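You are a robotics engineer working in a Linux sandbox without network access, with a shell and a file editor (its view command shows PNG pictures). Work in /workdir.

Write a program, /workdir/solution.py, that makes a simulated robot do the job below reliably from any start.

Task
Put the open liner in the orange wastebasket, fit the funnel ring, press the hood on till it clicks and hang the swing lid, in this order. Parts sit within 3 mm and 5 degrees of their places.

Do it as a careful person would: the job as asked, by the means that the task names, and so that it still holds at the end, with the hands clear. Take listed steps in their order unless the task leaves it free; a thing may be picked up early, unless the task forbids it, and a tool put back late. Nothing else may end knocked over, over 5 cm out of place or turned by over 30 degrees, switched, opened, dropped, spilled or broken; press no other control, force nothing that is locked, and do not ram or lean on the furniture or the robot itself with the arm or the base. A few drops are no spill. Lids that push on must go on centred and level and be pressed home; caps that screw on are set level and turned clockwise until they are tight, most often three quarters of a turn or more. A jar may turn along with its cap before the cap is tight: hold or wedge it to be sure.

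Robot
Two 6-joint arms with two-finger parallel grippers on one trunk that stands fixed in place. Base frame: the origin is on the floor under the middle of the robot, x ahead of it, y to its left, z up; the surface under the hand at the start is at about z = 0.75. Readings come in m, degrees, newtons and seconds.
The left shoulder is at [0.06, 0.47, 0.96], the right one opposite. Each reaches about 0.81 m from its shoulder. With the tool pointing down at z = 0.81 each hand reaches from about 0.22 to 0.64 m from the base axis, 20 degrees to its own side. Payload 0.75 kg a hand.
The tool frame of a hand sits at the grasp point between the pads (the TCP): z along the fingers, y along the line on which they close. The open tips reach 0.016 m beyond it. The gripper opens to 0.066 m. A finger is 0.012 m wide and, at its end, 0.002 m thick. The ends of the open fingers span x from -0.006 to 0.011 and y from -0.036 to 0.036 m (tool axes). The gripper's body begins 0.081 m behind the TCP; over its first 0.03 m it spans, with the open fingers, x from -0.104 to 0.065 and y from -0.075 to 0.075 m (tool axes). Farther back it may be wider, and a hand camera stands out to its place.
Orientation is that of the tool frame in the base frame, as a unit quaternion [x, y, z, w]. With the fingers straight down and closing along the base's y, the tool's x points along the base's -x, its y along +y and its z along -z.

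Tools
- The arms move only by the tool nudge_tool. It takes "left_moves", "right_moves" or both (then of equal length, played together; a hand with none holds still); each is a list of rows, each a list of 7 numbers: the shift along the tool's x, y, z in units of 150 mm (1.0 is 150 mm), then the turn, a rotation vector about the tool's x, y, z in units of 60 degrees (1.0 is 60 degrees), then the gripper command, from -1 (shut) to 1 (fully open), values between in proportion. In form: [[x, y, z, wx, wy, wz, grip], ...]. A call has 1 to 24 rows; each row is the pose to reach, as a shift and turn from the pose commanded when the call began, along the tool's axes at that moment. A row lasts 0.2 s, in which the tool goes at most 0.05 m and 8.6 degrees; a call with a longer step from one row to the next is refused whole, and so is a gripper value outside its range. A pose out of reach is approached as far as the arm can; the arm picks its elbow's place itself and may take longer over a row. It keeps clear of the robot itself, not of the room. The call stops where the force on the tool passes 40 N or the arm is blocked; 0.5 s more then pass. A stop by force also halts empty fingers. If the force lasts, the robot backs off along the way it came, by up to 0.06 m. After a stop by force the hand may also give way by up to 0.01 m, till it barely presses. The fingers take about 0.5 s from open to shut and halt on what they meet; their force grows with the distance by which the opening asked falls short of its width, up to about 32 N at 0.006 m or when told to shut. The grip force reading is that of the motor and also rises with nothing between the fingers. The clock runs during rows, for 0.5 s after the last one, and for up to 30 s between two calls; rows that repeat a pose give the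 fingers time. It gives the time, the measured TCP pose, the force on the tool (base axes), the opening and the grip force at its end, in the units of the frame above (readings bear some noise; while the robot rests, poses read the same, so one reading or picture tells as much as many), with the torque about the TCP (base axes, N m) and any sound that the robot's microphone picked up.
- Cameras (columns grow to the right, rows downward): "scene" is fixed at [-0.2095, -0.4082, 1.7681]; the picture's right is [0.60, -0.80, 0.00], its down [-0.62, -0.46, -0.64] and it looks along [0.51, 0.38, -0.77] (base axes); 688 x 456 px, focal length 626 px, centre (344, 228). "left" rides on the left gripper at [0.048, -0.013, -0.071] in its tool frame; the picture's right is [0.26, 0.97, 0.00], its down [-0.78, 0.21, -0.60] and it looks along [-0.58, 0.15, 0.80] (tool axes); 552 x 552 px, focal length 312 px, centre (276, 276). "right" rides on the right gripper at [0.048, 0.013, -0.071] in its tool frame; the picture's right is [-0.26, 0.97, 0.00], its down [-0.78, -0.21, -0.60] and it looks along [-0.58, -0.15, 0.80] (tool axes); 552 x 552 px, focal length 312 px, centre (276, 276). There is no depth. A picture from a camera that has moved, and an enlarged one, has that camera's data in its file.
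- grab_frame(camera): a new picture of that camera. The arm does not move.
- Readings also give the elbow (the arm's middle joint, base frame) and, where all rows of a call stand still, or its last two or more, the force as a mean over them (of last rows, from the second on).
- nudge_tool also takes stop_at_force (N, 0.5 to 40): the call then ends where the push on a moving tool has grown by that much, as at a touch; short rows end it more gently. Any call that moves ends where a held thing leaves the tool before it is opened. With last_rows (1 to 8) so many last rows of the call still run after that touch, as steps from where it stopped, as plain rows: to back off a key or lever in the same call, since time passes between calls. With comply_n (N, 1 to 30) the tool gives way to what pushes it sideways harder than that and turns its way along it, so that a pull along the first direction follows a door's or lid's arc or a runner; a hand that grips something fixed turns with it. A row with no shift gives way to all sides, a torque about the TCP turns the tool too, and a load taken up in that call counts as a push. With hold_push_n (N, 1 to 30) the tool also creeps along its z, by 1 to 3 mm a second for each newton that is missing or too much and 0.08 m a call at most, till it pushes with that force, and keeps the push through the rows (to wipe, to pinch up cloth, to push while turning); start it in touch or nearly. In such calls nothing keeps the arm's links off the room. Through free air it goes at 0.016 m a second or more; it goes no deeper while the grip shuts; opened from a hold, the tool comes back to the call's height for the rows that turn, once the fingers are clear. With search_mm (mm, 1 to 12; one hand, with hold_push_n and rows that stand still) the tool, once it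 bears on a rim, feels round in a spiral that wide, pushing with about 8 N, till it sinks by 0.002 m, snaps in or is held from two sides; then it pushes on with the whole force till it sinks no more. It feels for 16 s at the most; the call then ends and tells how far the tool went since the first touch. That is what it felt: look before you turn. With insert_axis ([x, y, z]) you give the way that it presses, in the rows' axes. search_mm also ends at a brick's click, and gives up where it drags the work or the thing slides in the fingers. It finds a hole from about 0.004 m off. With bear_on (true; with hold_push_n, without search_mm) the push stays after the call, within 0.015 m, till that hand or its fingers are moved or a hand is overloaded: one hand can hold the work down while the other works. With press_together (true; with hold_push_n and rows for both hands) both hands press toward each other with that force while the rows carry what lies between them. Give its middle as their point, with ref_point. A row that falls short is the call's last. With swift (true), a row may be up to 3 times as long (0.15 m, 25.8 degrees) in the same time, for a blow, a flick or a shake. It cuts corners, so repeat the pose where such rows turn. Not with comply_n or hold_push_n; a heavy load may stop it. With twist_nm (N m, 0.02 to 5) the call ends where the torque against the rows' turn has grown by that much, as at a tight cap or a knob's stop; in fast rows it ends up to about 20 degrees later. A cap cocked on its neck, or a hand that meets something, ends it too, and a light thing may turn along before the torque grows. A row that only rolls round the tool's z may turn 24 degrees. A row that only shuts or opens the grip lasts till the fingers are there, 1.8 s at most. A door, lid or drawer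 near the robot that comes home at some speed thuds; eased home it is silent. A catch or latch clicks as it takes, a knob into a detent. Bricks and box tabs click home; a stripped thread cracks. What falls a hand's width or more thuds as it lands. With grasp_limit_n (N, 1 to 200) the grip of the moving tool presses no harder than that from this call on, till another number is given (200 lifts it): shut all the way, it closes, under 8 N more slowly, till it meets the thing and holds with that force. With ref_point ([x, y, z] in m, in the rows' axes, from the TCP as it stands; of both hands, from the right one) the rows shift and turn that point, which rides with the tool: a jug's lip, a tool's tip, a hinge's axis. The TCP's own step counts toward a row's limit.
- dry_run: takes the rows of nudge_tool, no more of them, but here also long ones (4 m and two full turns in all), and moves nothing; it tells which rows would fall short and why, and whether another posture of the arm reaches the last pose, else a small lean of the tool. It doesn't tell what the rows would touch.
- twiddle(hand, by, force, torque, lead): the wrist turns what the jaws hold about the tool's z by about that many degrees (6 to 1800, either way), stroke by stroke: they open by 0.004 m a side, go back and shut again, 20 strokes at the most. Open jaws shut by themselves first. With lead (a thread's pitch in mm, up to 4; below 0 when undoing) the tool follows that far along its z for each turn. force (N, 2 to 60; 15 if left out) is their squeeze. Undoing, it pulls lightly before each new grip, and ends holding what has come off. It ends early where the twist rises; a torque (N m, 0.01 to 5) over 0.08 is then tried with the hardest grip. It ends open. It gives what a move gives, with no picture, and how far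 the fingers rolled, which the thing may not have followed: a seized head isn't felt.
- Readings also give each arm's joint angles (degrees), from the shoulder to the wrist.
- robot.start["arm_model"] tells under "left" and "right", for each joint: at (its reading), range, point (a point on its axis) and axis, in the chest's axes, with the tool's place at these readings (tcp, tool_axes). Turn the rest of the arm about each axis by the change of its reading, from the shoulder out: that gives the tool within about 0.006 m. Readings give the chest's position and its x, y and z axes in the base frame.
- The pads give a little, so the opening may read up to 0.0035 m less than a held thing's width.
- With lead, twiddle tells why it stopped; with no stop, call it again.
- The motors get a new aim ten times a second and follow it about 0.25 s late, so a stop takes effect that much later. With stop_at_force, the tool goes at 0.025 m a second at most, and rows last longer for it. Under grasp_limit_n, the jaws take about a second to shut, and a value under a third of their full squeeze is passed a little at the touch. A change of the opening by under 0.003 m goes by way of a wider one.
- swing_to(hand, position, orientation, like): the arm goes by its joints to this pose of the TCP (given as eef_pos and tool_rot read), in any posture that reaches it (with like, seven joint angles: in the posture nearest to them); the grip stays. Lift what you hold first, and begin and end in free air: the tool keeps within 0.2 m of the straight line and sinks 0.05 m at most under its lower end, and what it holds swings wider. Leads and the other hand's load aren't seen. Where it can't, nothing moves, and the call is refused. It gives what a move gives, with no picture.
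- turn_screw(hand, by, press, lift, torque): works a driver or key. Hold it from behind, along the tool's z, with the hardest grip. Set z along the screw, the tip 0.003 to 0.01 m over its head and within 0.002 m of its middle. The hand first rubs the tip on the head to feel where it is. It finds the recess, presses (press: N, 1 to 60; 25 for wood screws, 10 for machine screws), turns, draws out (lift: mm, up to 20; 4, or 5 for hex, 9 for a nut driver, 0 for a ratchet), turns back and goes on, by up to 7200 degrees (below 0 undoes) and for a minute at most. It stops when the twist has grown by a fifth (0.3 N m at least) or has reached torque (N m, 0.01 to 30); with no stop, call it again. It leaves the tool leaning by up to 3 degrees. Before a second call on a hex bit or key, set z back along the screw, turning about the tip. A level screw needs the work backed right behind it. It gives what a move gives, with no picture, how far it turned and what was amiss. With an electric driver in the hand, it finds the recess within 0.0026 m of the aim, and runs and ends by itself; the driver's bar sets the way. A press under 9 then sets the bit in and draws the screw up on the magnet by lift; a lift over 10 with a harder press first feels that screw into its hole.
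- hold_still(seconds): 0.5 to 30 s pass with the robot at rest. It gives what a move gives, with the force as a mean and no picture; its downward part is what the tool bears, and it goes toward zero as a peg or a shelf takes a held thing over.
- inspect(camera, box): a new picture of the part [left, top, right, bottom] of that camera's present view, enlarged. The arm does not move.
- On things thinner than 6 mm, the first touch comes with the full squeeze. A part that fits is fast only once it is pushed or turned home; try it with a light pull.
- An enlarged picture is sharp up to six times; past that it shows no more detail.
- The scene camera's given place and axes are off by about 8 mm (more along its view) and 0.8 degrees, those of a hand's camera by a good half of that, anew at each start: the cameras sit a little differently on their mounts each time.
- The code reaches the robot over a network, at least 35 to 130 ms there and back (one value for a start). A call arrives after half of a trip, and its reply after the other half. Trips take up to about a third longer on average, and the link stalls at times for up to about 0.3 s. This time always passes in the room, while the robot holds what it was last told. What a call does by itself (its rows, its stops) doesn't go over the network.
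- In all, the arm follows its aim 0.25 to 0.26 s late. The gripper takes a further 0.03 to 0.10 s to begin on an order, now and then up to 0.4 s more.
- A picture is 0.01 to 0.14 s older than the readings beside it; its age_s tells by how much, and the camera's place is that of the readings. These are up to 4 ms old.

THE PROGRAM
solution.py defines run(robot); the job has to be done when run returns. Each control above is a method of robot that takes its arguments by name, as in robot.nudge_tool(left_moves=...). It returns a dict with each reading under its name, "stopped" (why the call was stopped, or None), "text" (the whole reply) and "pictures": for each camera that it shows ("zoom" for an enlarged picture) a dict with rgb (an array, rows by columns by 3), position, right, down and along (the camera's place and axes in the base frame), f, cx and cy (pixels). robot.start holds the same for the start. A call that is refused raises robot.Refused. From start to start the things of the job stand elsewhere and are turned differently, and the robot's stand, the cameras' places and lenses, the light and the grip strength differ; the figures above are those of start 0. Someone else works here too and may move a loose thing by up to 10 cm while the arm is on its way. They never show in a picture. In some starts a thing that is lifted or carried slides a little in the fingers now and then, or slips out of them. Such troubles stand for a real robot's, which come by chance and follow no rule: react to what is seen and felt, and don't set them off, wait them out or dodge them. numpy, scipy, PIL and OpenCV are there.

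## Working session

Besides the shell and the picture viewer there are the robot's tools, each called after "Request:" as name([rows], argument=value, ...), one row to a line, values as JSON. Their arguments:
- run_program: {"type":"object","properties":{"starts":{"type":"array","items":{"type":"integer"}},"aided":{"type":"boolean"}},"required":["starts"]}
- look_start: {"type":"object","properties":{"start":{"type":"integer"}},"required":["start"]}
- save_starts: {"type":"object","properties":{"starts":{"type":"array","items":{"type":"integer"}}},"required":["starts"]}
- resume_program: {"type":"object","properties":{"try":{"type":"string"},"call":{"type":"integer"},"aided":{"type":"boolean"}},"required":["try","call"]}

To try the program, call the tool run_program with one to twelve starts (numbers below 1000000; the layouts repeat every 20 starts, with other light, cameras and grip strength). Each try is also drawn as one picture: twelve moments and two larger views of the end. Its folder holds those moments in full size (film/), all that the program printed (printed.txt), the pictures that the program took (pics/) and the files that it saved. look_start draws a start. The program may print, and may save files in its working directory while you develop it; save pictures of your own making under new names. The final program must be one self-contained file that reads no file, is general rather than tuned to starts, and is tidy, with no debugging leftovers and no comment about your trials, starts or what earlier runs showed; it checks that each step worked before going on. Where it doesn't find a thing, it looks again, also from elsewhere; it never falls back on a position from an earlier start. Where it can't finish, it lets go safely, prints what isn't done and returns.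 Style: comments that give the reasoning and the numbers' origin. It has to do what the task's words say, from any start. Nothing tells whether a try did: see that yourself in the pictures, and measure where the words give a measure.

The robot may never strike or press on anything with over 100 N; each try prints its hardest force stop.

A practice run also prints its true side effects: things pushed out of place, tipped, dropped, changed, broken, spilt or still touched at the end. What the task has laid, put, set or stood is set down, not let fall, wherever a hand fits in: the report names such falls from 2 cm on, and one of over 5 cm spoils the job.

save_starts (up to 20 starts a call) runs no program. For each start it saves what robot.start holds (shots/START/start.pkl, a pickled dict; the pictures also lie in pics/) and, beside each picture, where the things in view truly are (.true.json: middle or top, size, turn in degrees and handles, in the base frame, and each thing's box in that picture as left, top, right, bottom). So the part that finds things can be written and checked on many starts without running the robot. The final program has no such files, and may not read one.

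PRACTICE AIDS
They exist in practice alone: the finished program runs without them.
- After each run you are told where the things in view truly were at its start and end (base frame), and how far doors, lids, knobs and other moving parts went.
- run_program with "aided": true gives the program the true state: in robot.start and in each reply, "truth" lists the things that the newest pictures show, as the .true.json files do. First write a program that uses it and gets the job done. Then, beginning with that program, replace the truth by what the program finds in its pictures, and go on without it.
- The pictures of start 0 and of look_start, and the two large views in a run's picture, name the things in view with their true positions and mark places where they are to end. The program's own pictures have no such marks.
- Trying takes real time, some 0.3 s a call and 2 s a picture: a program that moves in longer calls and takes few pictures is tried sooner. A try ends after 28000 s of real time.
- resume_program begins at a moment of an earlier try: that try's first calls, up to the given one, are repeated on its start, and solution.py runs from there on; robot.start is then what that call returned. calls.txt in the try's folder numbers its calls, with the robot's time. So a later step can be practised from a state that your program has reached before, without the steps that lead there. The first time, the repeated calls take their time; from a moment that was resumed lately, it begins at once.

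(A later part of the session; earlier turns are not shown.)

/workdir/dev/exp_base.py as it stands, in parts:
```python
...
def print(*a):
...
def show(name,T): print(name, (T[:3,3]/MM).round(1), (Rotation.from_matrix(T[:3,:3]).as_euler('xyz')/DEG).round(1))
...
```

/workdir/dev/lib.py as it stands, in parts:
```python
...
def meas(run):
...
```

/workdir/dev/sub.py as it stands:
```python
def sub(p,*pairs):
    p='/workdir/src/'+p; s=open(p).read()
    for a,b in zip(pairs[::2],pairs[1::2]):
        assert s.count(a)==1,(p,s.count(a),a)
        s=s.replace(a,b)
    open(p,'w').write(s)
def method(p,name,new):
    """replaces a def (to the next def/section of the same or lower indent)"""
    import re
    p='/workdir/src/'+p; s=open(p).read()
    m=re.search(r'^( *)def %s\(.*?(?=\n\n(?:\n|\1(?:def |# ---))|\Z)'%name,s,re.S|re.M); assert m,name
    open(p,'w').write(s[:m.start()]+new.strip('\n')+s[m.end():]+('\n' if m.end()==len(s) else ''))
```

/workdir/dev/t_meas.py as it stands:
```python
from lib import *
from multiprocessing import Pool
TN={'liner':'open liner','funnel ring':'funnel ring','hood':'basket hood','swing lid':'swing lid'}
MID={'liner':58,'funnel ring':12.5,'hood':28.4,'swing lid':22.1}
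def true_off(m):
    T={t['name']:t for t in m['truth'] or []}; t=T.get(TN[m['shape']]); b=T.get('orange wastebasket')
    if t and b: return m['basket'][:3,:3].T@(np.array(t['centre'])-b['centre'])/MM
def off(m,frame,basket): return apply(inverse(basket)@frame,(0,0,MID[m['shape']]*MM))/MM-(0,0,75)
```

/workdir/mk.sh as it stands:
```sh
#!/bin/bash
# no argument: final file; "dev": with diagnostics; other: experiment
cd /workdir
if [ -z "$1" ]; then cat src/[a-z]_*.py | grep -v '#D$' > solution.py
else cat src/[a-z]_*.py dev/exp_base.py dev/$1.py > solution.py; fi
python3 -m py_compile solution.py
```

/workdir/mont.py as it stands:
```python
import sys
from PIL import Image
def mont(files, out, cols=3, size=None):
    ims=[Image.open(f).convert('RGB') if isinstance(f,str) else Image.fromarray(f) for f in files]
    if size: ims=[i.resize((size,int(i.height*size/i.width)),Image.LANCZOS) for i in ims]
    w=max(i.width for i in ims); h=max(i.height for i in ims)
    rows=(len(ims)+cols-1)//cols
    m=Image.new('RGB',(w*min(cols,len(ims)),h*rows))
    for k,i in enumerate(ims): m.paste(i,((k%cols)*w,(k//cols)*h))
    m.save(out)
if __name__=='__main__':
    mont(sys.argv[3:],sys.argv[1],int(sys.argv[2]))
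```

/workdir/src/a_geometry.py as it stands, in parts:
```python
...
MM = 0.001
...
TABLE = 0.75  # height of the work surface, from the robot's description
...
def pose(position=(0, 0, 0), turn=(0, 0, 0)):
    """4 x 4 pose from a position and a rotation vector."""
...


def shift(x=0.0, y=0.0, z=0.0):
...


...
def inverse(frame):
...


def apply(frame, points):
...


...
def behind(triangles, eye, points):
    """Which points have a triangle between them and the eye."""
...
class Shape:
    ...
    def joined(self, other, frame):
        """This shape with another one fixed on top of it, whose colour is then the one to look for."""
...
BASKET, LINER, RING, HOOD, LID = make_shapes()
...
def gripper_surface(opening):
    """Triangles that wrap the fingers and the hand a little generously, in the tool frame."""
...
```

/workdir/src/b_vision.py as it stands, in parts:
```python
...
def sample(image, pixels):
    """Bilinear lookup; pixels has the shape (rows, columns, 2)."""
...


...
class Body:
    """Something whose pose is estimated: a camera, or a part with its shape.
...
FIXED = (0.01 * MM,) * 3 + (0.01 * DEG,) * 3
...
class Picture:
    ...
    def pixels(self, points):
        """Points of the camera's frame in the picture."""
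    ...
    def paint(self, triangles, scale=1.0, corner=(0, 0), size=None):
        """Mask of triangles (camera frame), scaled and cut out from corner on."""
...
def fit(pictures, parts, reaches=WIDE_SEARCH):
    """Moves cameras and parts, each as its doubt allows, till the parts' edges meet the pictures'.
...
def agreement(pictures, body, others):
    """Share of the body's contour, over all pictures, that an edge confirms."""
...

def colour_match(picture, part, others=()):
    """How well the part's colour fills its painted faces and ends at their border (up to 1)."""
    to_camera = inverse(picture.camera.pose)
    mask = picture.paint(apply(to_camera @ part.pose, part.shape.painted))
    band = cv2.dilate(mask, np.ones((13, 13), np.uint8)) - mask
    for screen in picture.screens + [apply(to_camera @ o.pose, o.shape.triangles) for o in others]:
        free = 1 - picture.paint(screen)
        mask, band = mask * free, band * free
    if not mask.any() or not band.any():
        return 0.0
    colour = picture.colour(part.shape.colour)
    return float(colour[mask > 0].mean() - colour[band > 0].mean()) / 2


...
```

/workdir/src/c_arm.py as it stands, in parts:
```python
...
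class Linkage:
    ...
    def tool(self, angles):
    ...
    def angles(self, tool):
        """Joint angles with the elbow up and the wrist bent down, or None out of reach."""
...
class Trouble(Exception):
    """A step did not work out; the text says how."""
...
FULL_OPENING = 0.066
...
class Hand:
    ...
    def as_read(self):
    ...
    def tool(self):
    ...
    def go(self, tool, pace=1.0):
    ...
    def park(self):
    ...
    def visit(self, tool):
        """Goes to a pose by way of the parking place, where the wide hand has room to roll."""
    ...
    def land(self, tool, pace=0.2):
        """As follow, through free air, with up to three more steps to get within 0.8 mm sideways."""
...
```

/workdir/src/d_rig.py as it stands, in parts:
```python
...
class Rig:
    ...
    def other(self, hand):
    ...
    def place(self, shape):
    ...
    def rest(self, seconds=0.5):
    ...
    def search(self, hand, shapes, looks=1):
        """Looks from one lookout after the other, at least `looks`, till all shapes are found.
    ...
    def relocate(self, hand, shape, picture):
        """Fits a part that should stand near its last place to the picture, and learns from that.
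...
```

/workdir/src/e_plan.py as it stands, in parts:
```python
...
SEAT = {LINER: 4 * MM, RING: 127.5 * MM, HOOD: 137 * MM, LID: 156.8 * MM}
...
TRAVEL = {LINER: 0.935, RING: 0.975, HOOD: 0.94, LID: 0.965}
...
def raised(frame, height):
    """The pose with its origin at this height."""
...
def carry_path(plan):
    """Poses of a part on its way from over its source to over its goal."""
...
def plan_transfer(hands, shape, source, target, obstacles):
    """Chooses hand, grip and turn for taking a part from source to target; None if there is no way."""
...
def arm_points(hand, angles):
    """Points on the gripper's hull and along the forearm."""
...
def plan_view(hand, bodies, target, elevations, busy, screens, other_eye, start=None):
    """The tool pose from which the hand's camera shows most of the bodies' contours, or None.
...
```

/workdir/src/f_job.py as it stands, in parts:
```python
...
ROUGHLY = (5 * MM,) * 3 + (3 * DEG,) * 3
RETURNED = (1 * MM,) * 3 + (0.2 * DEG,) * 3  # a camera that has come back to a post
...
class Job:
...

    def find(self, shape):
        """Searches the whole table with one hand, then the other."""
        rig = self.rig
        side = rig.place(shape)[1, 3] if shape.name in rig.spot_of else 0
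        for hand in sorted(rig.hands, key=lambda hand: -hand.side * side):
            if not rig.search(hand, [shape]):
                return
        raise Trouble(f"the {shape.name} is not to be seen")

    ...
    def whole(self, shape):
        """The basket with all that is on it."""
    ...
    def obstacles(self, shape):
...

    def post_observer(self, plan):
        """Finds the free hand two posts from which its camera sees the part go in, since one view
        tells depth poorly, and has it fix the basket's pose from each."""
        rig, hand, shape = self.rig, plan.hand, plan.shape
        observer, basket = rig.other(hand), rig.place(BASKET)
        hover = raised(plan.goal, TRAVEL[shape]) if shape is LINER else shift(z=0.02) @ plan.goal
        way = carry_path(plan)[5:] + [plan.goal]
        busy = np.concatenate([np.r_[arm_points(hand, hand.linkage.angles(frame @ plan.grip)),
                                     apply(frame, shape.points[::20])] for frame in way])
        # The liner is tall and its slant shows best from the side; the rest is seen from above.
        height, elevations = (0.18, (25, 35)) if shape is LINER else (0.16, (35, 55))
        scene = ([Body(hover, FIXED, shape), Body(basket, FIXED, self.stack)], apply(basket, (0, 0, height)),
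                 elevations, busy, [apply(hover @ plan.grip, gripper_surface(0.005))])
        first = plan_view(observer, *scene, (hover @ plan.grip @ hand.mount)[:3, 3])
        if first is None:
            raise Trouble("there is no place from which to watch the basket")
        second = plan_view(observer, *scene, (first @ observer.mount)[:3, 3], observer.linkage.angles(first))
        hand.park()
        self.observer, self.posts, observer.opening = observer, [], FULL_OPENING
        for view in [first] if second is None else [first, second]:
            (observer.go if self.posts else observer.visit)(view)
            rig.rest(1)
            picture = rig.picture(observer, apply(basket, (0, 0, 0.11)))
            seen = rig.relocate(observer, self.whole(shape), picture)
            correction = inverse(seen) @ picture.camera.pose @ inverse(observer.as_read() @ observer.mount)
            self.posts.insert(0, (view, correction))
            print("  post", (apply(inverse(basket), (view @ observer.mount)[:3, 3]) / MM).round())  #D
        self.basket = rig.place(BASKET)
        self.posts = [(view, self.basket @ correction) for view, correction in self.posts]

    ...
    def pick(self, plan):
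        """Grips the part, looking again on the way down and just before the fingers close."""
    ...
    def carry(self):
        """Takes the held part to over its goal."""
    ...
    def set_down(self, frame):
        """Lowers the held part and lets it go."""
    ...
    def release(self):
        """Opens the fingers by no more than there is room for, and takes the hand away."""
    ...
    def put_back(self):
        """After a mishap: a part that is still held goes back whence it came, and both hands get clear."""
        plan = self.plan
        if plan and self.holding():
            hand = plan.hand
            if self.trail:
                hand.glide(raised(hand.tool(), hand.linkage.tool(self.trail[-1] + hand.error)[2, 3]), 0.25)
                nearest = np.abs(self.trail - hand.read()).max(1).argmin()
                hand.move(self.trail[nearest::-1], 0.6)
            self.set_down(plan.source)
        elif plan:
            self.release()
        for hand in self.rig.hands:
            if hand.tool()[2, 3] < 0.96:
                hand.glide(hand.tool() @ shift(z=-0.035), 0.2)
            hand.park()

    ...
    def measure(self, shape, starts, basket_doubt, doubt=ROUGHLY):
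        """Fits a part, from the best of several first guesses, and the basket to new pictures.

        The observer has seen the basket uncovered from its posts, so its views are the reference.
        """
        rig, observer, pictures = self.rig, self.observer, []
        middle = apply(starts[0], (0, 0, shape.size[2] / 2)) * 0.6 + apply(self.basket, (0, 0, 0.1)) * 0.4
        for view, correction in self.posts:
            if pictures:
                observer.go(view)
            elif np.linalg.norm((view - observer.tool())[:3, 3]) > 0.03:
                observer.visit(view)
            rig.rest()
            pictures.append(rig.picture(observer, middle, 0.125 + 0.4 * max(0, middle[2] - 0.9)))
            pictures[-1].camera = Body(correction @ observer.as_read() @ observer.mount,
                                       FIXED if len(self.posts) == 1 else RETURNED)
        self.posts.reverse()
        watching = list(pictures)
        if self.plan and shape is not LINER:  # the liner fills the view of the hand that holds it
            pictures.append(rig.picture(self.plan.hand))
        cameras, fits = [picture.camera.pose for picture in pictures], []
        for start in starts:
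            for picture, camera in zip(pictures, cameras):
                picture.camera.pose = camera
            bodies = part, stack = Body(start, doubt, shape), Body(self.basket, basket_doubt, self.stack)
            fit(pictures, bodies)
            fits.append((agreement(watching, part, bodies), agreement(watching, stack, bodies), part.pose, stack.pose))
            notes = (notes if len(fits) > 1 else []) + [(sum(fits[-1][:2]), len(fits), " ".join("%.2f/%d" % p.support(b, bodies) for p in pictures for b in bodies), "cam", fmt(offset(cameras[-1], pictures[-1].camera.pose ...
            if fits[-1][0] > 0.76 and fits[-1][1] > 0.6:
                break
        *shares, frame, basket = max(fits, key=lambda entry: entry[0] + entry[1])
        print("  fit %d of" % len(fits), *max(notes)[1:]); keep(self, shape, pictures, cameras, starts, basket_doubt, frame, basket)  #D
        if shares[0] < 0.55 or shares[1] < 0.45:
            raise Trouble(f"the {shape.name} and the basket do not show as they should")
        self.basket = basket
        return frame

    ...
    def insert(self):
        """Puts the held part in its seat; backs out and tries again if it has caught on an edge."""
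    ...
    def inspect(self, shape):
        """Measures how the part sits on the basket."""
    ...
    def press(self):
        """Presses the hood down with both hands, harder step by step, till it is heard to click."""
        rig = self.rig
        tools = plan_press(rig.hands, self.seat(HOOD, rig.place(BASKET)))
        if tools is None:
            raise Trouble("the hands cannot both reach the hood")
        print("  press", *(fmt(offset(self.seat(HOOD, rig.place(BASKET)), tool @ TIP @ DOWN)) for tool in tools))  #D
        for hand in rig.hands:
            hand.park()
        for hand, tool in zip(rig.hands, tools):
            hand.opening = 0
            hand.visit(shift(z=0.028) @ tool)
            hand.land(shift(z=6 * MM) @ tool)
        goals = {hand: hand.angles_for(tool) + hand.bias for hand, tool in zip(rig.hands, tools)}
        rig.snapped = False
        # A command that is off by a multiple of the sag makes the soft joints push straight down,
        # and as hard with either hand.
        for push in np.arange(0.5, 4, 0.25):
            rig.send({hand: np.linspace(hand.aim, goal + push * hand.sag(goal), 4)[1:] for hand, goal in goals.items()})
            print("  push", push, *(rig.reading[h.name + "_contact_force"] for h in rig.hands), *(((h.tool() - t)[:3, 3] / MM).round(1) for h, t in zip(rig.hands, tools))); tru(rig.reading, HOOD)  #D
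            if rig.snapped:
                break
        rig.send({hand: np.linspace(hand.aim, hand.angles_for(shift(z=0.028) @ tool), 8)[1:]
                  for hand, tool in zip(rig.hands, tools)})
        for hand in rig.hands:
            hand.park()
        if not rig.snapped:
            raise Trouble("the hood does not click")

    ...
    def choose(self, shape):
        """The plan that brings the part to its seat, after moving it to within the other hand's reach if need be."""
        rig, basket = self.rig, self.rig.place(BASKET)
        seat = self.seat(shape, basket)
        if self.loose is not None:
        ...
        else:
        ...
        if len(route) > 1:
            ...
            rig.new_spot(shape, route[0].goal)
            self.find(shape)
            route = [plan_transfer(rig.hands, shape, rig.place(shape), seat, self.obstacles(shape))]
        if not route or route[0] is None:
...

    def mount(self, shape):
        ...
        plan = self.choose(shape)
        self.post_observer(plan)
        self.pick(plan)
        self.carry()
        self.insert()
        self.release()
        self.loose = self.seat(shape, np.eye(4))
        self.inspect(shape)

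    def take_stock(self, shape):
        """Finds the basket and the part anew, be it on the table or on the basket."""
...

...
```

Request:
resume_program(try="022_start9", call=247, aided=true)

```text
start 9: the program ran to its end; ended at 747 s after 86 calls; force stops 0; side effects: none; picture: runs/023_start9/film.png
truly, at the start (base frame, m): open liner middle [0.37, 0.205, 0.808]; desk bin top [0.419, 0.024, 0.754], turned -14.0 degrees; funnel ring middle [0.42, -0.158, 0.762], turned 89.0 degrees; swing lid middle [0.352, 0.397, 0.772], turned 107.0 degrees; basket hood middle [0.442, -0.411, 0.778], turned 9.0 degrees; orange wastebasket middle [0.419, 0.024, 0.825], turned -14.0 degrees; paper cup middle [0.67, 0.12, 0.806], turned -90.0 degrees; spare bin bag middle [0.612, 0.276, 0.757]
truly, at the end (base frame, m): open liner middle [0.42, 0.024, 0.812]; funnel ring middle [0.419, 0.025, 0.89], turned 165.0 degrees; swing lid middle [0.448, 0.23, 0.768], turned 150.0 degrees; basket hood middle [0.418, 0.026, 0.916], turned -15.0 degrees; basket leaflet middle [0.518, 0.571, 0.857], turned -89.0 degrees
truly, parts that move: spray bottle trigger turns from 0 (shut) to 20 (open) degrees: -0 at the start, -0 to -0 on the way, -0 at the end
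resumed ('022_start9', 247) 0.10
Trouble: a move ended early (stopped in row 18 (left hand): the held thing left the tool; the commanded pose is now the measured one).
Trouble: the swing lid is not to be seen.
giving up the swing lid is not in place after 2 tries
cpu 37
```

```bash
cd /workdir && cat > dev/e.sh <<'E'
#!/bin/bash
# e.sh RUN : all diagnostics, short
grep -v 'seen \|relocate\|  post\|landed\|  @' /workdir/runs/$1/diag.txt | sed 's/ basket \[0\.[0-9]*, .*//; s/  */ /g' | cut -c1-170
E
chmod +x dev/e.sh; dev/e.sh 023_start9
```

```text
resumed ('022_start9', 247) 0.10
 fit 5 of 2 0.56/457 0.76/204 0.70/536 0.68/235 cam [-0.4 -0.6 -0.2 | -0.2 0.1 0.1] basket [-0.0 1.4 -0.1 | 0.1 0.2 0.2]
 sits [0.7 -1.7 4.2 | -0.4 0.4 -0.0]
 TRUE hood [ 0. 0. 92.] yaw 0.0 tilt 0 0 
 press [0.0 -57.0 18.0 | 31.6 6.5 22.7] [0.0 57.0 18.0 | -17.9 14.3 101.5]
 push 0.5 [1.1, 0.8, 7.6] [2.7, 1.2, 6.8] [ 1.4 -1. 6.6] [1.6 0.9 4.3]
 TRUE hood [ 0.3 -1. 92. ] yaw 0.0 tilt 0 0 
 push 0.75 [0.5, -0.2, 9.2] [-2.9, -3.0, 5.5] [ 1.9 -1.1 6.1] [1.6 0.8 4.2]
 TRUE hood [ 0.3 -1. 92. ] yaw 0.0 tilt 0 0 
 !! 24 nudge_tool snap None
 push 1.0 [-2.4, 0.9, 9.2] [-2.9, -3.3, 7.0] [ 1.8 -1. 5.1] [1.3 1.3 3.1]
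 TRUE hood [ 0. 0. 91.] yaw 0.0 tilt 0 0 
== swing lid ['l 0,0/0 l16 t-302 c6'] 614.4
 confirm 0.91/162 [-1.7 -0.2 0.3 | -0.0 0.1 -0.0]
 confirm 0.91/149 [-0.5 -0.0 -0.0 | -0.0 0.1 -0.1]
 width 0.0048 33.3
 !! 50 nudge_tool None stopped in row 18 (left hand): the held thing left the tool; the commanded pose is now the measured one
Trouble: a move ended early (stopped in row 18 (left hand): the held thing left the tool; the commanded pose is now the measured one).
 resync [-1.88306074 1.16269209 -0.34642598 1.47325662 0.59672829 -1.29392791]
Trouble: the swing lid is not to be seen.
giving up the swing lid is not in place after 2 tries
cpu 37
```

View /workdir/runs/023_start9/film.png

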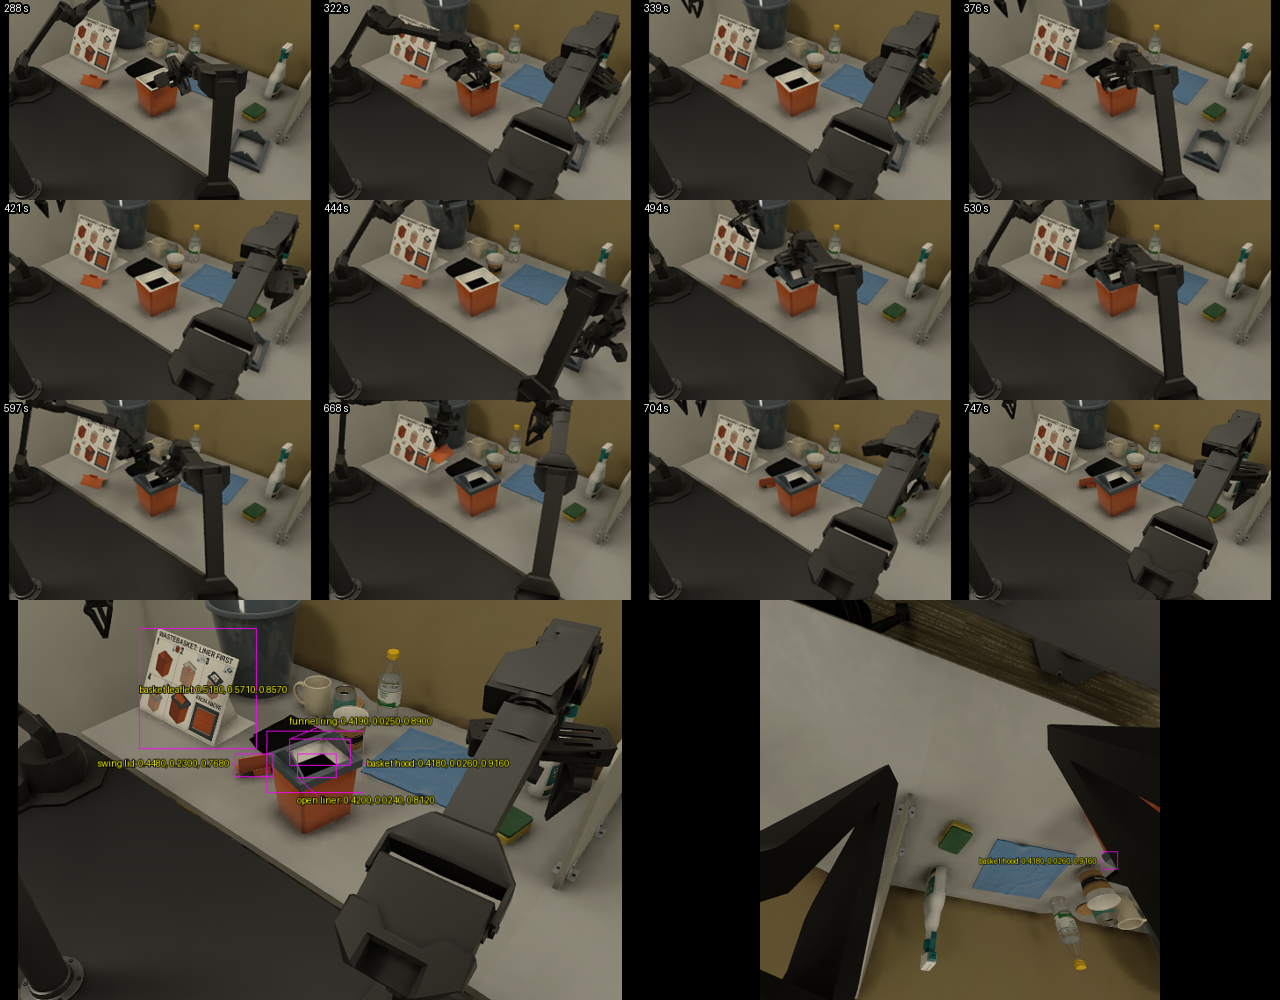

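```bash
cd /workdir/dev && python3 - <<'E'
from lib import *
L=pickle.load(open('/workdir/runs/023_start9/log.pkl','rb'))
for i in range(45,53):
    n,kw,r=L[i]; print(i,n,len(kw.get('left_moves',[])),r.get('time_s'),r.get('left_eef_pos'),r.get('left_gripper_width'),r.get('left_grasp_force'),r.get('heard'))
ims=[]
for i,(n,kw,r) in enumerate(L):
    if i>50 and n=='grab_frame':
        t=[t for t in r['truth'] if t['name']=='swing lid']
        if t: print(i,kw,t[0]); ims.append(r['pictures'][kw['camera']]['rgb'])
mont(ims[:4],'/workdir/v/see.png',2)
E
```

```text
45 nudge_tool 4 658.3 [0.3534, 0.4109, 0.7979] 0.0048 33.3 None
46 nudge_tool 6 660.1 [0.3502, 0.4086, 0.8345] 0.0048 33.1 None
47 nudge_tool 12 663.0 [0.3509, 0.4003, 1.0102] 0.0048 33.2 None
48 nudge_tool 24 668.5 [0.3883, 0.2158, 1.0124] 0.0048 33.4 None
49 nudge_tool 24 673.8 [0.3978, 0.104, 1.0081] 0.0048 32.4 None
50 nudge_tool 24 677.9 [0.4008, 0.0477, 1.0014] 0.0 26.0 None
51 nudge_tool 4 679.5 [0.402, 0.0462, 1.0037] 0.012 0.1 None
52 nudge_tool 14 682.9 [0.4032, 0.0453, 1.037] 0.012 0.0 None
57 {'camera': 'left'} {'name': 'swing lid', 'centre': [0.448, 0.23, 0.768], 'size': [0.136, 0.092, 0.044], 'yaw': 150.0, 'tilt': 136, 'foot_top_z': [0.72, 0.816], 'handles': [[0.442, 0.22, 0.756]]}
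59 {'camera': 'left'} {'name': 'swing lid', 'centre': [0.448, 0.23, 0.768], 'size': [0.136, 0.092, 0.044], 'yaw': 150.0, 'tilt': 136, 'foot_top_z': [0.72, 0.816], 'handles': [[0.442, 0.22, 0.756]]}
62 {'camera': 'left'} {'name': 'swing lid', 'centre': [0.448, 0.23, 0.768], 'size': [0.136, 0.092, 0.044], 'yaw': 150.0, 'tilt': 136, 'foot_top_z': [0.72, 0.816], 'handles': [[0.442, 0.22, 0.756]]}
64 {'camera': 'left'} {'name': 'swing lid', 'centre': [0.448, 0.23, 0.768], 'size': [0.136, 0.092, 0.044], 'yaw': 150.0, 'tilt': 136, 'foot_top_z': [0.72, 0.816], 'handles': [[0.442, 0.22, 0.756]]}
66 {'camera': 'left'} {'name': 'swing lid', 'centre': [0.448, 0.23, 0.768], 'size': [0.136, 0.092, 0.044], 'yaw': 150.0, 'tilt': 136, 'foot_top_z': [0.72, 0.816], 'handles': [[0.442, 0.22, 0.756]]}
68 {'camera': 'left'} {'name': 'swing lid', 'centre': [0.448, 0.23, 0.768], 'size': [0.136, 0.092, 0.044], 'yaw': 150.0, 'tilt': 136, 'foot_top_z': [0.72, 0.816], 'handles': [[0.442, 0.22, 0.756]]}
70 {'camera': 'left'} {'name': 'swing lid', 'centre': [0.448, 0.23, 0.768], 'size': [0.136, 0.092, 0.044], 'yaw': 150.0, 'tilt': 136, 'foot_top_z': [0.72, 0.816], 'handles': [[0.442, 0.22, 0.756]]}
72 {'camera': 'left'} {'name': 'swing lid', 'centre': [0.448, 0.23, 0.768], 'size': [0.136, 0.092, 0.044], 'yaw': 150.0, 'tilt': 136, 'foot_top_z': [0.72, 0.816], 'handles': [[0.442, 0.22, 0.756]]}
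75 {'camera': 'right'} {'name': 'swing lid', 'centre': [0.448, 0.23, 0.768], 'size': [0.136, 0.092, 0.044], 'yaw': 150.0, 'tilt': 136, 'foot_top_z': [0.72, 0.816], 'handles': [[0.442, 0.22, 0.756]]}
77 {'camera': 'right'} {'name': 'swing lid', 'centre': [0.448, 0.23, 0.768], 'size': [0.136, 0.092, 0.044], 'yaw': 150.0, 'tilt': 136, 'foot_top_z': [0.72, 0.816], 'handles': [[0.442, 0.22, 0.756]]}
79 {'camera': 'right'} {'name': 'swing lid', 'centre': [0.448, 0.23, 0.768], 'size': [0.136, 0.092, 0.044], 'yaw': 150.0, 'tilt': 136, 'foot_top_z': [0.72, 0.816], 'handles': [[0.442, 0.22, 0.756]]}
81 {'camera': 'right'} {'name': 'swing lid', 'centre': [0.448, 0.23, 0.768], 'size': [0.136, 0.092, 0.044], 'yaw': 150.0, 'tilt': 136, 'foot_top_z': [0.72, 0.816], 'handles': [[0.442, 0.22, 0.756]]}
83 {'camera': 'right'} {'name': 'swing lid', 'centre': [0.448, 0.23, 0.768], 'size': [0.136, 0.092, 0.044], 'yaw': 150.0, 'tilt': 136, 'foot_top_z': [0.72, 0.816], 'handles': [[0.442, 0.22, 0.756]]}
85 {'camera': 'right'} {'name': 'swing lid', 'centre': [0.448, 0.23, 0.768], 'size': [0.136, 0.092, 0.044], 'yaw': 150.0, 'tilt': 136, 'foot_top_z': [0.72, 0.816], 'handles': [[0.442, 0.22, 0.756]]}
```

```bash
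cd /workdir/dev && python3 - <<'E'
from sub import *
method('f_job.py','find','''
    def find(self, shape):
        """Searches the whole table with one hand, then the other; tells whether the shape is there."""
        rig = self.rig
        side = rig.place(shape)[1, 3] if shape.name in rig.spot_of else 0
        return any(not rig.search(hand, [shape]) for hand in sorted(rig.hands, key=lambda hand: -hand.side * side))
''')
method('f_job.py','post_observer','''
    def choose_posts(self, plan):
        """Finds the free hand two posts from which its camera sees the part go in, since one view
        tells depth poorly."""
        rig, hand, shape = self.rig, plan.hand, plan.shape
        observer, basket = rig.other(hand), rig.place(BASKET)
        hover = raised(plan.goal, TRAVEL[shape]) if shape is LINER else shift(z=0.02) @ plan.goal
        way = carry_path(plan)[5:] + [plan.goal]
        busy = np.concatenate([np.r_[arm_points(hand, hand.linkage.angles(frame @ plan.grip)),
                                     apply(frame, shape.points[::20])] for frame in way])
        # The liner is tall and its slant shows best from the side; the rest is seen from above.
        height, elevations = (0.18, (25, 35)) if shape is LINER else (0.16, (35, 55))
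        scene = ([Body(hover, FIXED, shape), Body(basket, FIXED, self.stack)], apply(basket, (0, 0, height)),
                 elevations, busy, [apply(hover @ plan.grip, gripper_surface(0.005))])
        first = plan_view(observer, *scene, (hover @ plan.grip @ hand.mount)[:3, 3])
        if first is None:
            raise Trouble("there is no place from which to watch the basket")
        second = plan_view(observer, *scene, (first @ observer.mount)[:3, 3], observer.linkage.angles(first))
        hand.park()
        self.observer, self.basket, observer.opening = observer, basket, FULL_OPENING
        self.posts = [(view, None) for view in (first, second) if view is not None]

    def rounds(self):
        """Takes the observer to each post in turn, and yields the post once the arm is at rest."""
        for number, post in enumerate(self.posts):
            if number:
                self.observer.go(post[0])
            elif np.linalg.norm((post[0] - self.observer.tool())[:3, 3]) > 0.03:
                self.observer.visit(post[0])
            self.rig.rest()
            yield post
        self.posts.reverse()

    def fix_posts(self, shape):
        """Has the observer fix its own pose by the basket from each post, while nothing is in the way."""
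        rig, observer, fixed = self.rig, self.observer, []
        for view, _ in self.rounds():
            picture = rig.picture(observer, apply(self.basket, (0, 0, 0.11)))
            seen = rig.relocate(observer, self.whole(shape), picture)
            fixed.insert(0, (view, inverse(seen) @ picture.camera.pose @ inverse(observer.as_read() @ observer.mount)))
            print("  post", (apply(inverse(self.basket), (view @ observer.mount)[:3, 3]) / MM).round())  #D
        self.basket = rig.place(BASKET)
        self.posts = [(view, self.basket @ correction) for view, correction in fixed]
''')
sub('f_job.py','''        for view, correction in self.posts:
            if pictures:
                observer.go(view)
            elif np.linalg.norm((view - observer.tool())[:3, 3]) > 0.03:
                observer.visit(view)
            rig.rest()
            pictures.append(rig.picture(observer, middle, 0.125 + 0.4 * max(0, middle[2] - 0.9)))
            pictures[-1].camera = Body(correction @ observer.as_read() @ observer.mount,
                                       FIXED if len(self.posts) == 1 else RETURNED)
        self.posts.reverse()
''','''        for _, correction in self.rounds():
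            pictures.append(rig.picture(observer, middle, 0.125 + 0.4 * max(0, middle[2] - 0.9)))
            if correction is not None:
                pictures[-1].camera = Body(correction @ observer.as_read() @ observer.mount, RETURNED)
''',
'''            if fits[-1][0] > 0.76 and fits[-1][1] > 0.6:
''','''            if any(share > (0.76 if len(fits) < 3 else 0.66) and below > 0.55 for share, below, _, _ in fits):
''',
'''        if shares[0] < 0.55 or shares[1] < 0.45:
''','''        tint = max(colour_share(picture, Body(frame, FIXED, shape), [Body(basket, FIXED, self.stack)]) for picture in watching)
        print("  tint %.2f" % tint)  #D
        if shares[0] < 0.55 or shares[1] < 0.45:
''',
'''            hand.land(shift(z=6 * MM) @ tool)''','''            hand.land(shift(z=0.01) @ tool)''',
'''        for push in np.arange(0.5, 4, 0.25):''','''        for push in np.arange(0, 4, 0.25):''',
'''            self.find(shape)
            route = [plan_transfer''','''            if not self.find(shape):
                raise Trouble(f"the {shape.name} is not where it was put")
            route = [plan_transfer''',
'''        self.post_observer(plan)
        self.pick(plan)
        self.carry()
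        self.insert()
        self.release()
        self.loose = self.seat(shape, np.eye(4))
        self.inspect(shape)
''','''        self.choose_posts(plan)
        self.fix_posts(shape)
        self.pick(plan)
        self.carry()
        self.loose = self.seat(shape, np.eye(4))
        self.insert()
        self.release()
        self.inspect(shape)
''',
'''            self.set_down(plan.source)
''','''            self.set_down(plan.source)
            if plan.source[2, 3] < TABLE + 2 * MM:
                self.loose = None
''')
method('f_job.py','take_stock','''
    def on_table(self, shape):
        """Looks for the part on the table, and for the basket."""
        self.loose = None
        return self.find(shape) and self.find(self.stack)

    def on_basket(self, shape):
        """Looks for the basket, and for the part on it."""
        rig, self.loose = self.rig, self.seat(shape, np.eye(4))
        if not self.find(self.whole(shape)) and not self.find(self.stack) and BASKET.name not in rig.spot_of:
            return False
        seat = self.seat(shape, rig.place(BASKET))
        plan = plan_transfer(rig.hands, shape, seat, seat, self.obstacles(shape))
        if plan is None:
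            raise Trouble("the basket is out of reach")
        self.choose_posts(plan)
        try:
            self.inspect(shape)
        except Trouble:
            return False
        return True

    def take_stock(self, shape):
        """Finds the basket and the part anew, looking for it first where it most likely is."""
        self.put_back()
        places = (self.on_table, self.on_basket)[::1 if self.loose is None else -1]
        if not any(look(shape) for look in places):
            raise Trouble(f"the {shape.name} or the basket is not to be seen")
''')
sub('b_vision.py','''def colour_match(picture, part, others=()):
    """How well the part's colour fills its painted faces and ends at their border (up to 1)."""
    to_camera = inverse(picture.camera.pose)
    mask = picture.paint(apply(to_camera @ part.pose, part.shape.painted))
    band = cv2.dilate(mask, np.ones((13, 13), np.uint8)) - mask
    for screen in picture.screens + [apply(to_camera @ o.pose, o.shape.triangles) for o in others]:
        free = 1 - picture.paint(screen)
        mask, band = mask * free, band * free
    if not mask.any() or not band.any():
        return 0.0
    colour = picture.colour(part.shape.colour)
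    return float(colour[mask > 0].mean() - colour[band > 0].mean()) / 2
''','''def colour_match(picture, part):
    """How well the part's colour fills its painted faces and ends at their border (up to 1)."""
    mask = picture.paint(apply(inverse(picture.camera.pose) @ part.pose, part.shape.painted))
    band = cv2.dilate(mask, np.ones((13, 13), np.uint8)) - mask
    for screen in picture.screens:
        free = 1 - picture.paint(screen)
        mask, band = mask * free, band * free
    if not mask.any() or not band.any():
        return 0.0
    colour = picture.colour(part.shape.colour)
    return float(colour[mask > 0].mean() - colour[band > 0].mean()) / 2


def colour_share(picture, part, others):
    """The share of points on the part's painted faces that have its colour, of those that show."""
    to_camera = inverse(picture.camera.pose)
    weights = np.array([mix for mix in itertools.product(range(1, 7), repeat=3) if sum(mix) == 8]) / 8
    points = apply(to_camera @ part.pose, weights @ part.shape.painted).reshape(-1, 3)
    points = points[((picture.pixels(points) > 0) & (picture.pixels(points) < picture.limit)).all(1)]
    for screen in picture.screens + [apply(to_camera @ body.pose, body.shape.triangles) for body in (part, *others)]:
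        points = points[~behind(screen, np.zeros(3), points)]
    return (sample(picture.colour(part.shape.colour), picture.pixels(points)[None]) > 0).mean() if len(points) else 0.0
''')
E
cat > t_tint.py <<'E'
from t_meas import *
for r in sys.argv[1:]:
    out=[]
    for k,m in enumerate(meas(r)):
        pics,(a,b)=scene(m); out.append('%s%s %.2f'%(m['shape'][0],'h' if m['held'] else '',max(colour_share(p,a,[b]) for p in pics[:2])))
        nxt={'liner':RING,'funnel ring':HOOD,'hood':LID}.get(m['shape'])
        if nxt and not m['held']:
            st=Body(b.pose,FIXED,b.shape.joined(a.shape,inverse(b.pose)@a.pose)); n=Body(b.pose@shift(z=SEAT[nxt]),ROUGHLY,nxt); fit(pics[:2],[n,st])
            out[-1]+='(absent %.2f sup %.2f)'%(max(colour_share(p,n,[st]) for p in pics[:2]),agreement(pics[:2],n,[n,st]))
    print(r,' | '.join(out))
E
python3 t_tint.py 021_start0 021_start7 021_start12 021_start9 023_start9 018_start9 2>&1 | tail; python3 t_tint.py 022_start9 | cut -c1-500
```

```text
021_start0 lh 0.91 | lh 0.96 | lh 0.96 | lh 0.98 | lh 1.00 | l 1.00(absent 0.00 sup 0.26) | fh 0.81 | fh 0.70 | fh 0.71 | f 0.72(absent 0.00 sup 0.34) | fh 0.53
021_start7 lh 0.99 | lh 0.95 | lh 0.95 | lh 1.00 | lh 1.00 | l 1.00(absent 0.04 sup 0.36)
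021_start12 lh 1.00 | lh 1.00 | lh 1.00 | lh 1.00 | lh 0.99 | lh 1.00 | lh 1.00 | lh 1.00 | l 1.00(absent 0.08 sup 0.38) | l 1.00(absent 0.10 sup 0.41) | l 0.99(absent 0.11 sup 0.43)
021_start9 lh 0.92 | lh 0.87 | lh 0.95 | lh 0.96 | lh 1.00 | l 0.98(absent 0.09 sup 0.46) | fh 0.72 | fh 0.67 | fh 0.59 | f 0.69(absent 0.12 sup 0.26)
023_start9 h 0.77(absent 0.00 sup 0.46)
018_start9 lh 0.99 | lh 0.90 | lh 0.95 | lh 0.91 | lh 1.00 | l 1.00(absent 0.12 sup 0.51) | fh 0.64 | fh 0.61 | fh 0.64 | f 0.86(absent 0.19 sup 0.31) | hh 0.80 | hh 0.82 | hh 0.81 | h 0.84(absent 0.00 sup 0.31) | sh 0.84 | sh 0.79 | sh 0.80 | sh 0.93 | sh 1.00 | sh 0.80 | sh 0.92 | s 0.81
022_start9 f 0.69(absent 0.12 sup 0.24) | f 0.54(absent 0.13 sup 0.26) | f 0.72(absent 0.14 sup 0.26) | hh 0.83 | hh 0.84 | hh 0.83 | h 0.83(absent 0.00 sup 0.42) | hh 0.51 | hh 0.66 | hh 0.62 | h 0.88(absent 0.00 sup 0.31) | hh 0.68 | hh 0.60 | hh 0.61 | h 0.91(absent 0.00 sup 0.41) | hh 0.69 | hh 0.66 | hh 0.61 | h 0.90(absent 0.00 sup 0.30) | hh 0.68 | hh 0.64 | hh 0.61 | h 0.89(absent 0.00 sup 0.44)
```

```bash
cd /workdir/dev && python3 - <<'E'
from sub import *
sub('f_job.py','''        if shares[0] < 0.55 or shares[1] < 0.45:
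''','''        if shares[0] < 0.5 or shares[1] < 0.45 or tint < 0.3:
''')
E
cd .. && ./mk.sh dev
```

```text
(no output)
```

Request:
run_program(starts=[100,107,112], aided=true)

```text
start 100: the program ran to its end; ended at 604 s after 279 calls; force stops 0; side effects: none; picture: runs/024_start100/film.png
truly, at the start (base frame, m): open liner middle [0.32, 0.205, 0.808]; desk bin top [0.395, 0.02, 0.754], turned -90.0 degrees; funnel ring middle [0.328, -0.165, 0.762], turned 64.0 degrees; swing lid middle [0.278, 0.473, 0.772], turned -10.0 degrees; basket hood middle [0.351, -0.373, 0.778], turned -87.0 degrees; orange wastebasket middle [0.395, 0.02, 0.825], turned -90.0 degrees; paper cup middle [0.62, 0.12, 0.806], turned -90.0 degrees; spare bin bag middle [0.562, 0.276, 0.757]
truly, at the end (base frame, m): open liner middle [0.396, 0.023, 0.812]; funnel ring middle [0.328, -0.165, 0.762], turned 64.0 degrees; swing lid middle [0.278, 0.473, 0.772], turned -10.0 degrees; basket hood middle [0.351, -0.373, 0.778], turned -87.0 degrees; basket leaflet middle [0.466, 0.596, 0.857], turned -87.0 degrees
truly, parts that move: spray bottle trigger turns from 0 (shut) to 20 (open) degrees: -0 at the start, -0 to -0 on the way, -0 at the end
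The liner sits askew; once more.
The liner sits askew; once more.
Trouble: the wastebasket is not where it was.
Trouble: the wastebasket is not where it was.
Trouble: the wastebasket is not where it was.
Trouble: the wastebasket is not where it was.
Trouble: the wastebasket is not where it was.
Giving up: the funnel ring is not in place after 5 tries.
Not done: funnel ring, hood, swing lid
cpu 167

start 107: the program ran to its end; ended at 805 s after 411 calls; force stops 0; side effects: none; picture: runs/024_start107/film.png
truly, at the start (base frame, m): open liner middle [0.42, 0.055, 0.808]; desk bin top [0.389, -0.097, 0.754], turned -88.0 degrees; funnel ring middle [0.519, -0.335, 0.762], turned 138.0 degrees; swing lid middle [0.371, 0.269, 0.772], turned -91.0 degrees; basket hood middle [0.489, -0.608, 0.778], turned 20.0 degrees; orange wastebasket middle [0.389, -0.097, 0.825], turned -88.0 degrees; spare bin bag middle [0.662, 0.126, 0.757]; paper cup middle [0.72, -0.03, 0.806], turned -90.0 degrees
truly, at the end (base frame, m): open liner middle [0.386, -0.097, 0.812]; funnel ring middle [0.387, -0.098, 0.89], turned 93.0 degrees; swing lid middle [0.387, -0.097, 0.931], turned -87.0 degrees; basket hood middle [0.387, -0.097, 0.916], turned 93.0 degrees; basket leaflet middle [0.558, 0.413, 0.857], turned -79.0 degrees
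truly, parts that move: spray bottle trigger turns from 0 (shut) to 20 (open) degrees: -0 at the start, -0 to -0 on the way, -0 at the end
The liner sits askew; once more.
Done.
cpu 128

start 112: the program ran to its end; ended at 1201 s after 605 calls; force stops 0; side effects: none; picture: runs/024_start112/film.png
truly, at the start (base frame, m): open liner middle [0.37, 0.105, 0.808]; desk bin top [0.341, -0.09, 0.754], turned 11.0 degrees; funnel ring middle [0.42, -0.305, 0.762], turned 24.0 degrees; swing lid middle [0.314, 0.299, 0.772], turned -21.0 degrees; basket hood middle [0.406, -0.535, 0.778], turned 146.0 degrees; orange wastebasket middle [0.341, -0.09, 0.825], turned 11.0 degrees; sponge middle [0.65, -0.44, 0.766]; spray bottle trigger middle [0.813, -0.44, 0.975], turned to -0.0 degrees (shut 0.0, open 20.0); paper cup middle [0.67, 0.02, 0.806], turned -90.0 degrees
truly, at the end (base frame, m): open liner middle [0.344, -0.087, 0.812]; funnel ring middle [0.342, -0.087, 0.891], turned 8.0 degrees; swing lid middle [0.314, 0.299, 0.772], turned -21.0 degrees; basket hood middle [0.406, -0.535, 0.778], turned 146.0 degrees; basket leaflet middle [0.521, 0.487, 0.857], turned -87.0 degrees
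truly, parts that move: spray bottle trigger turns from 0 (shut) to 20 (open) degrees: -0 at the start, -0 to -0 on the way, -0 at the end
The liner sits askew; once more.
Trouble: the liner is not in the fingers.
The funnel ring sits askew; once more.
The funnel ring sits askew; once more.
The funnel ring sits askew; once more.
The funnel ring sits askew; once more.
The funnel ring sits askew; once more.
Giving up: the funnel ring is not in place after 5 tries.
Not done: funnel ring, hood, swing lid
cpu 131
```

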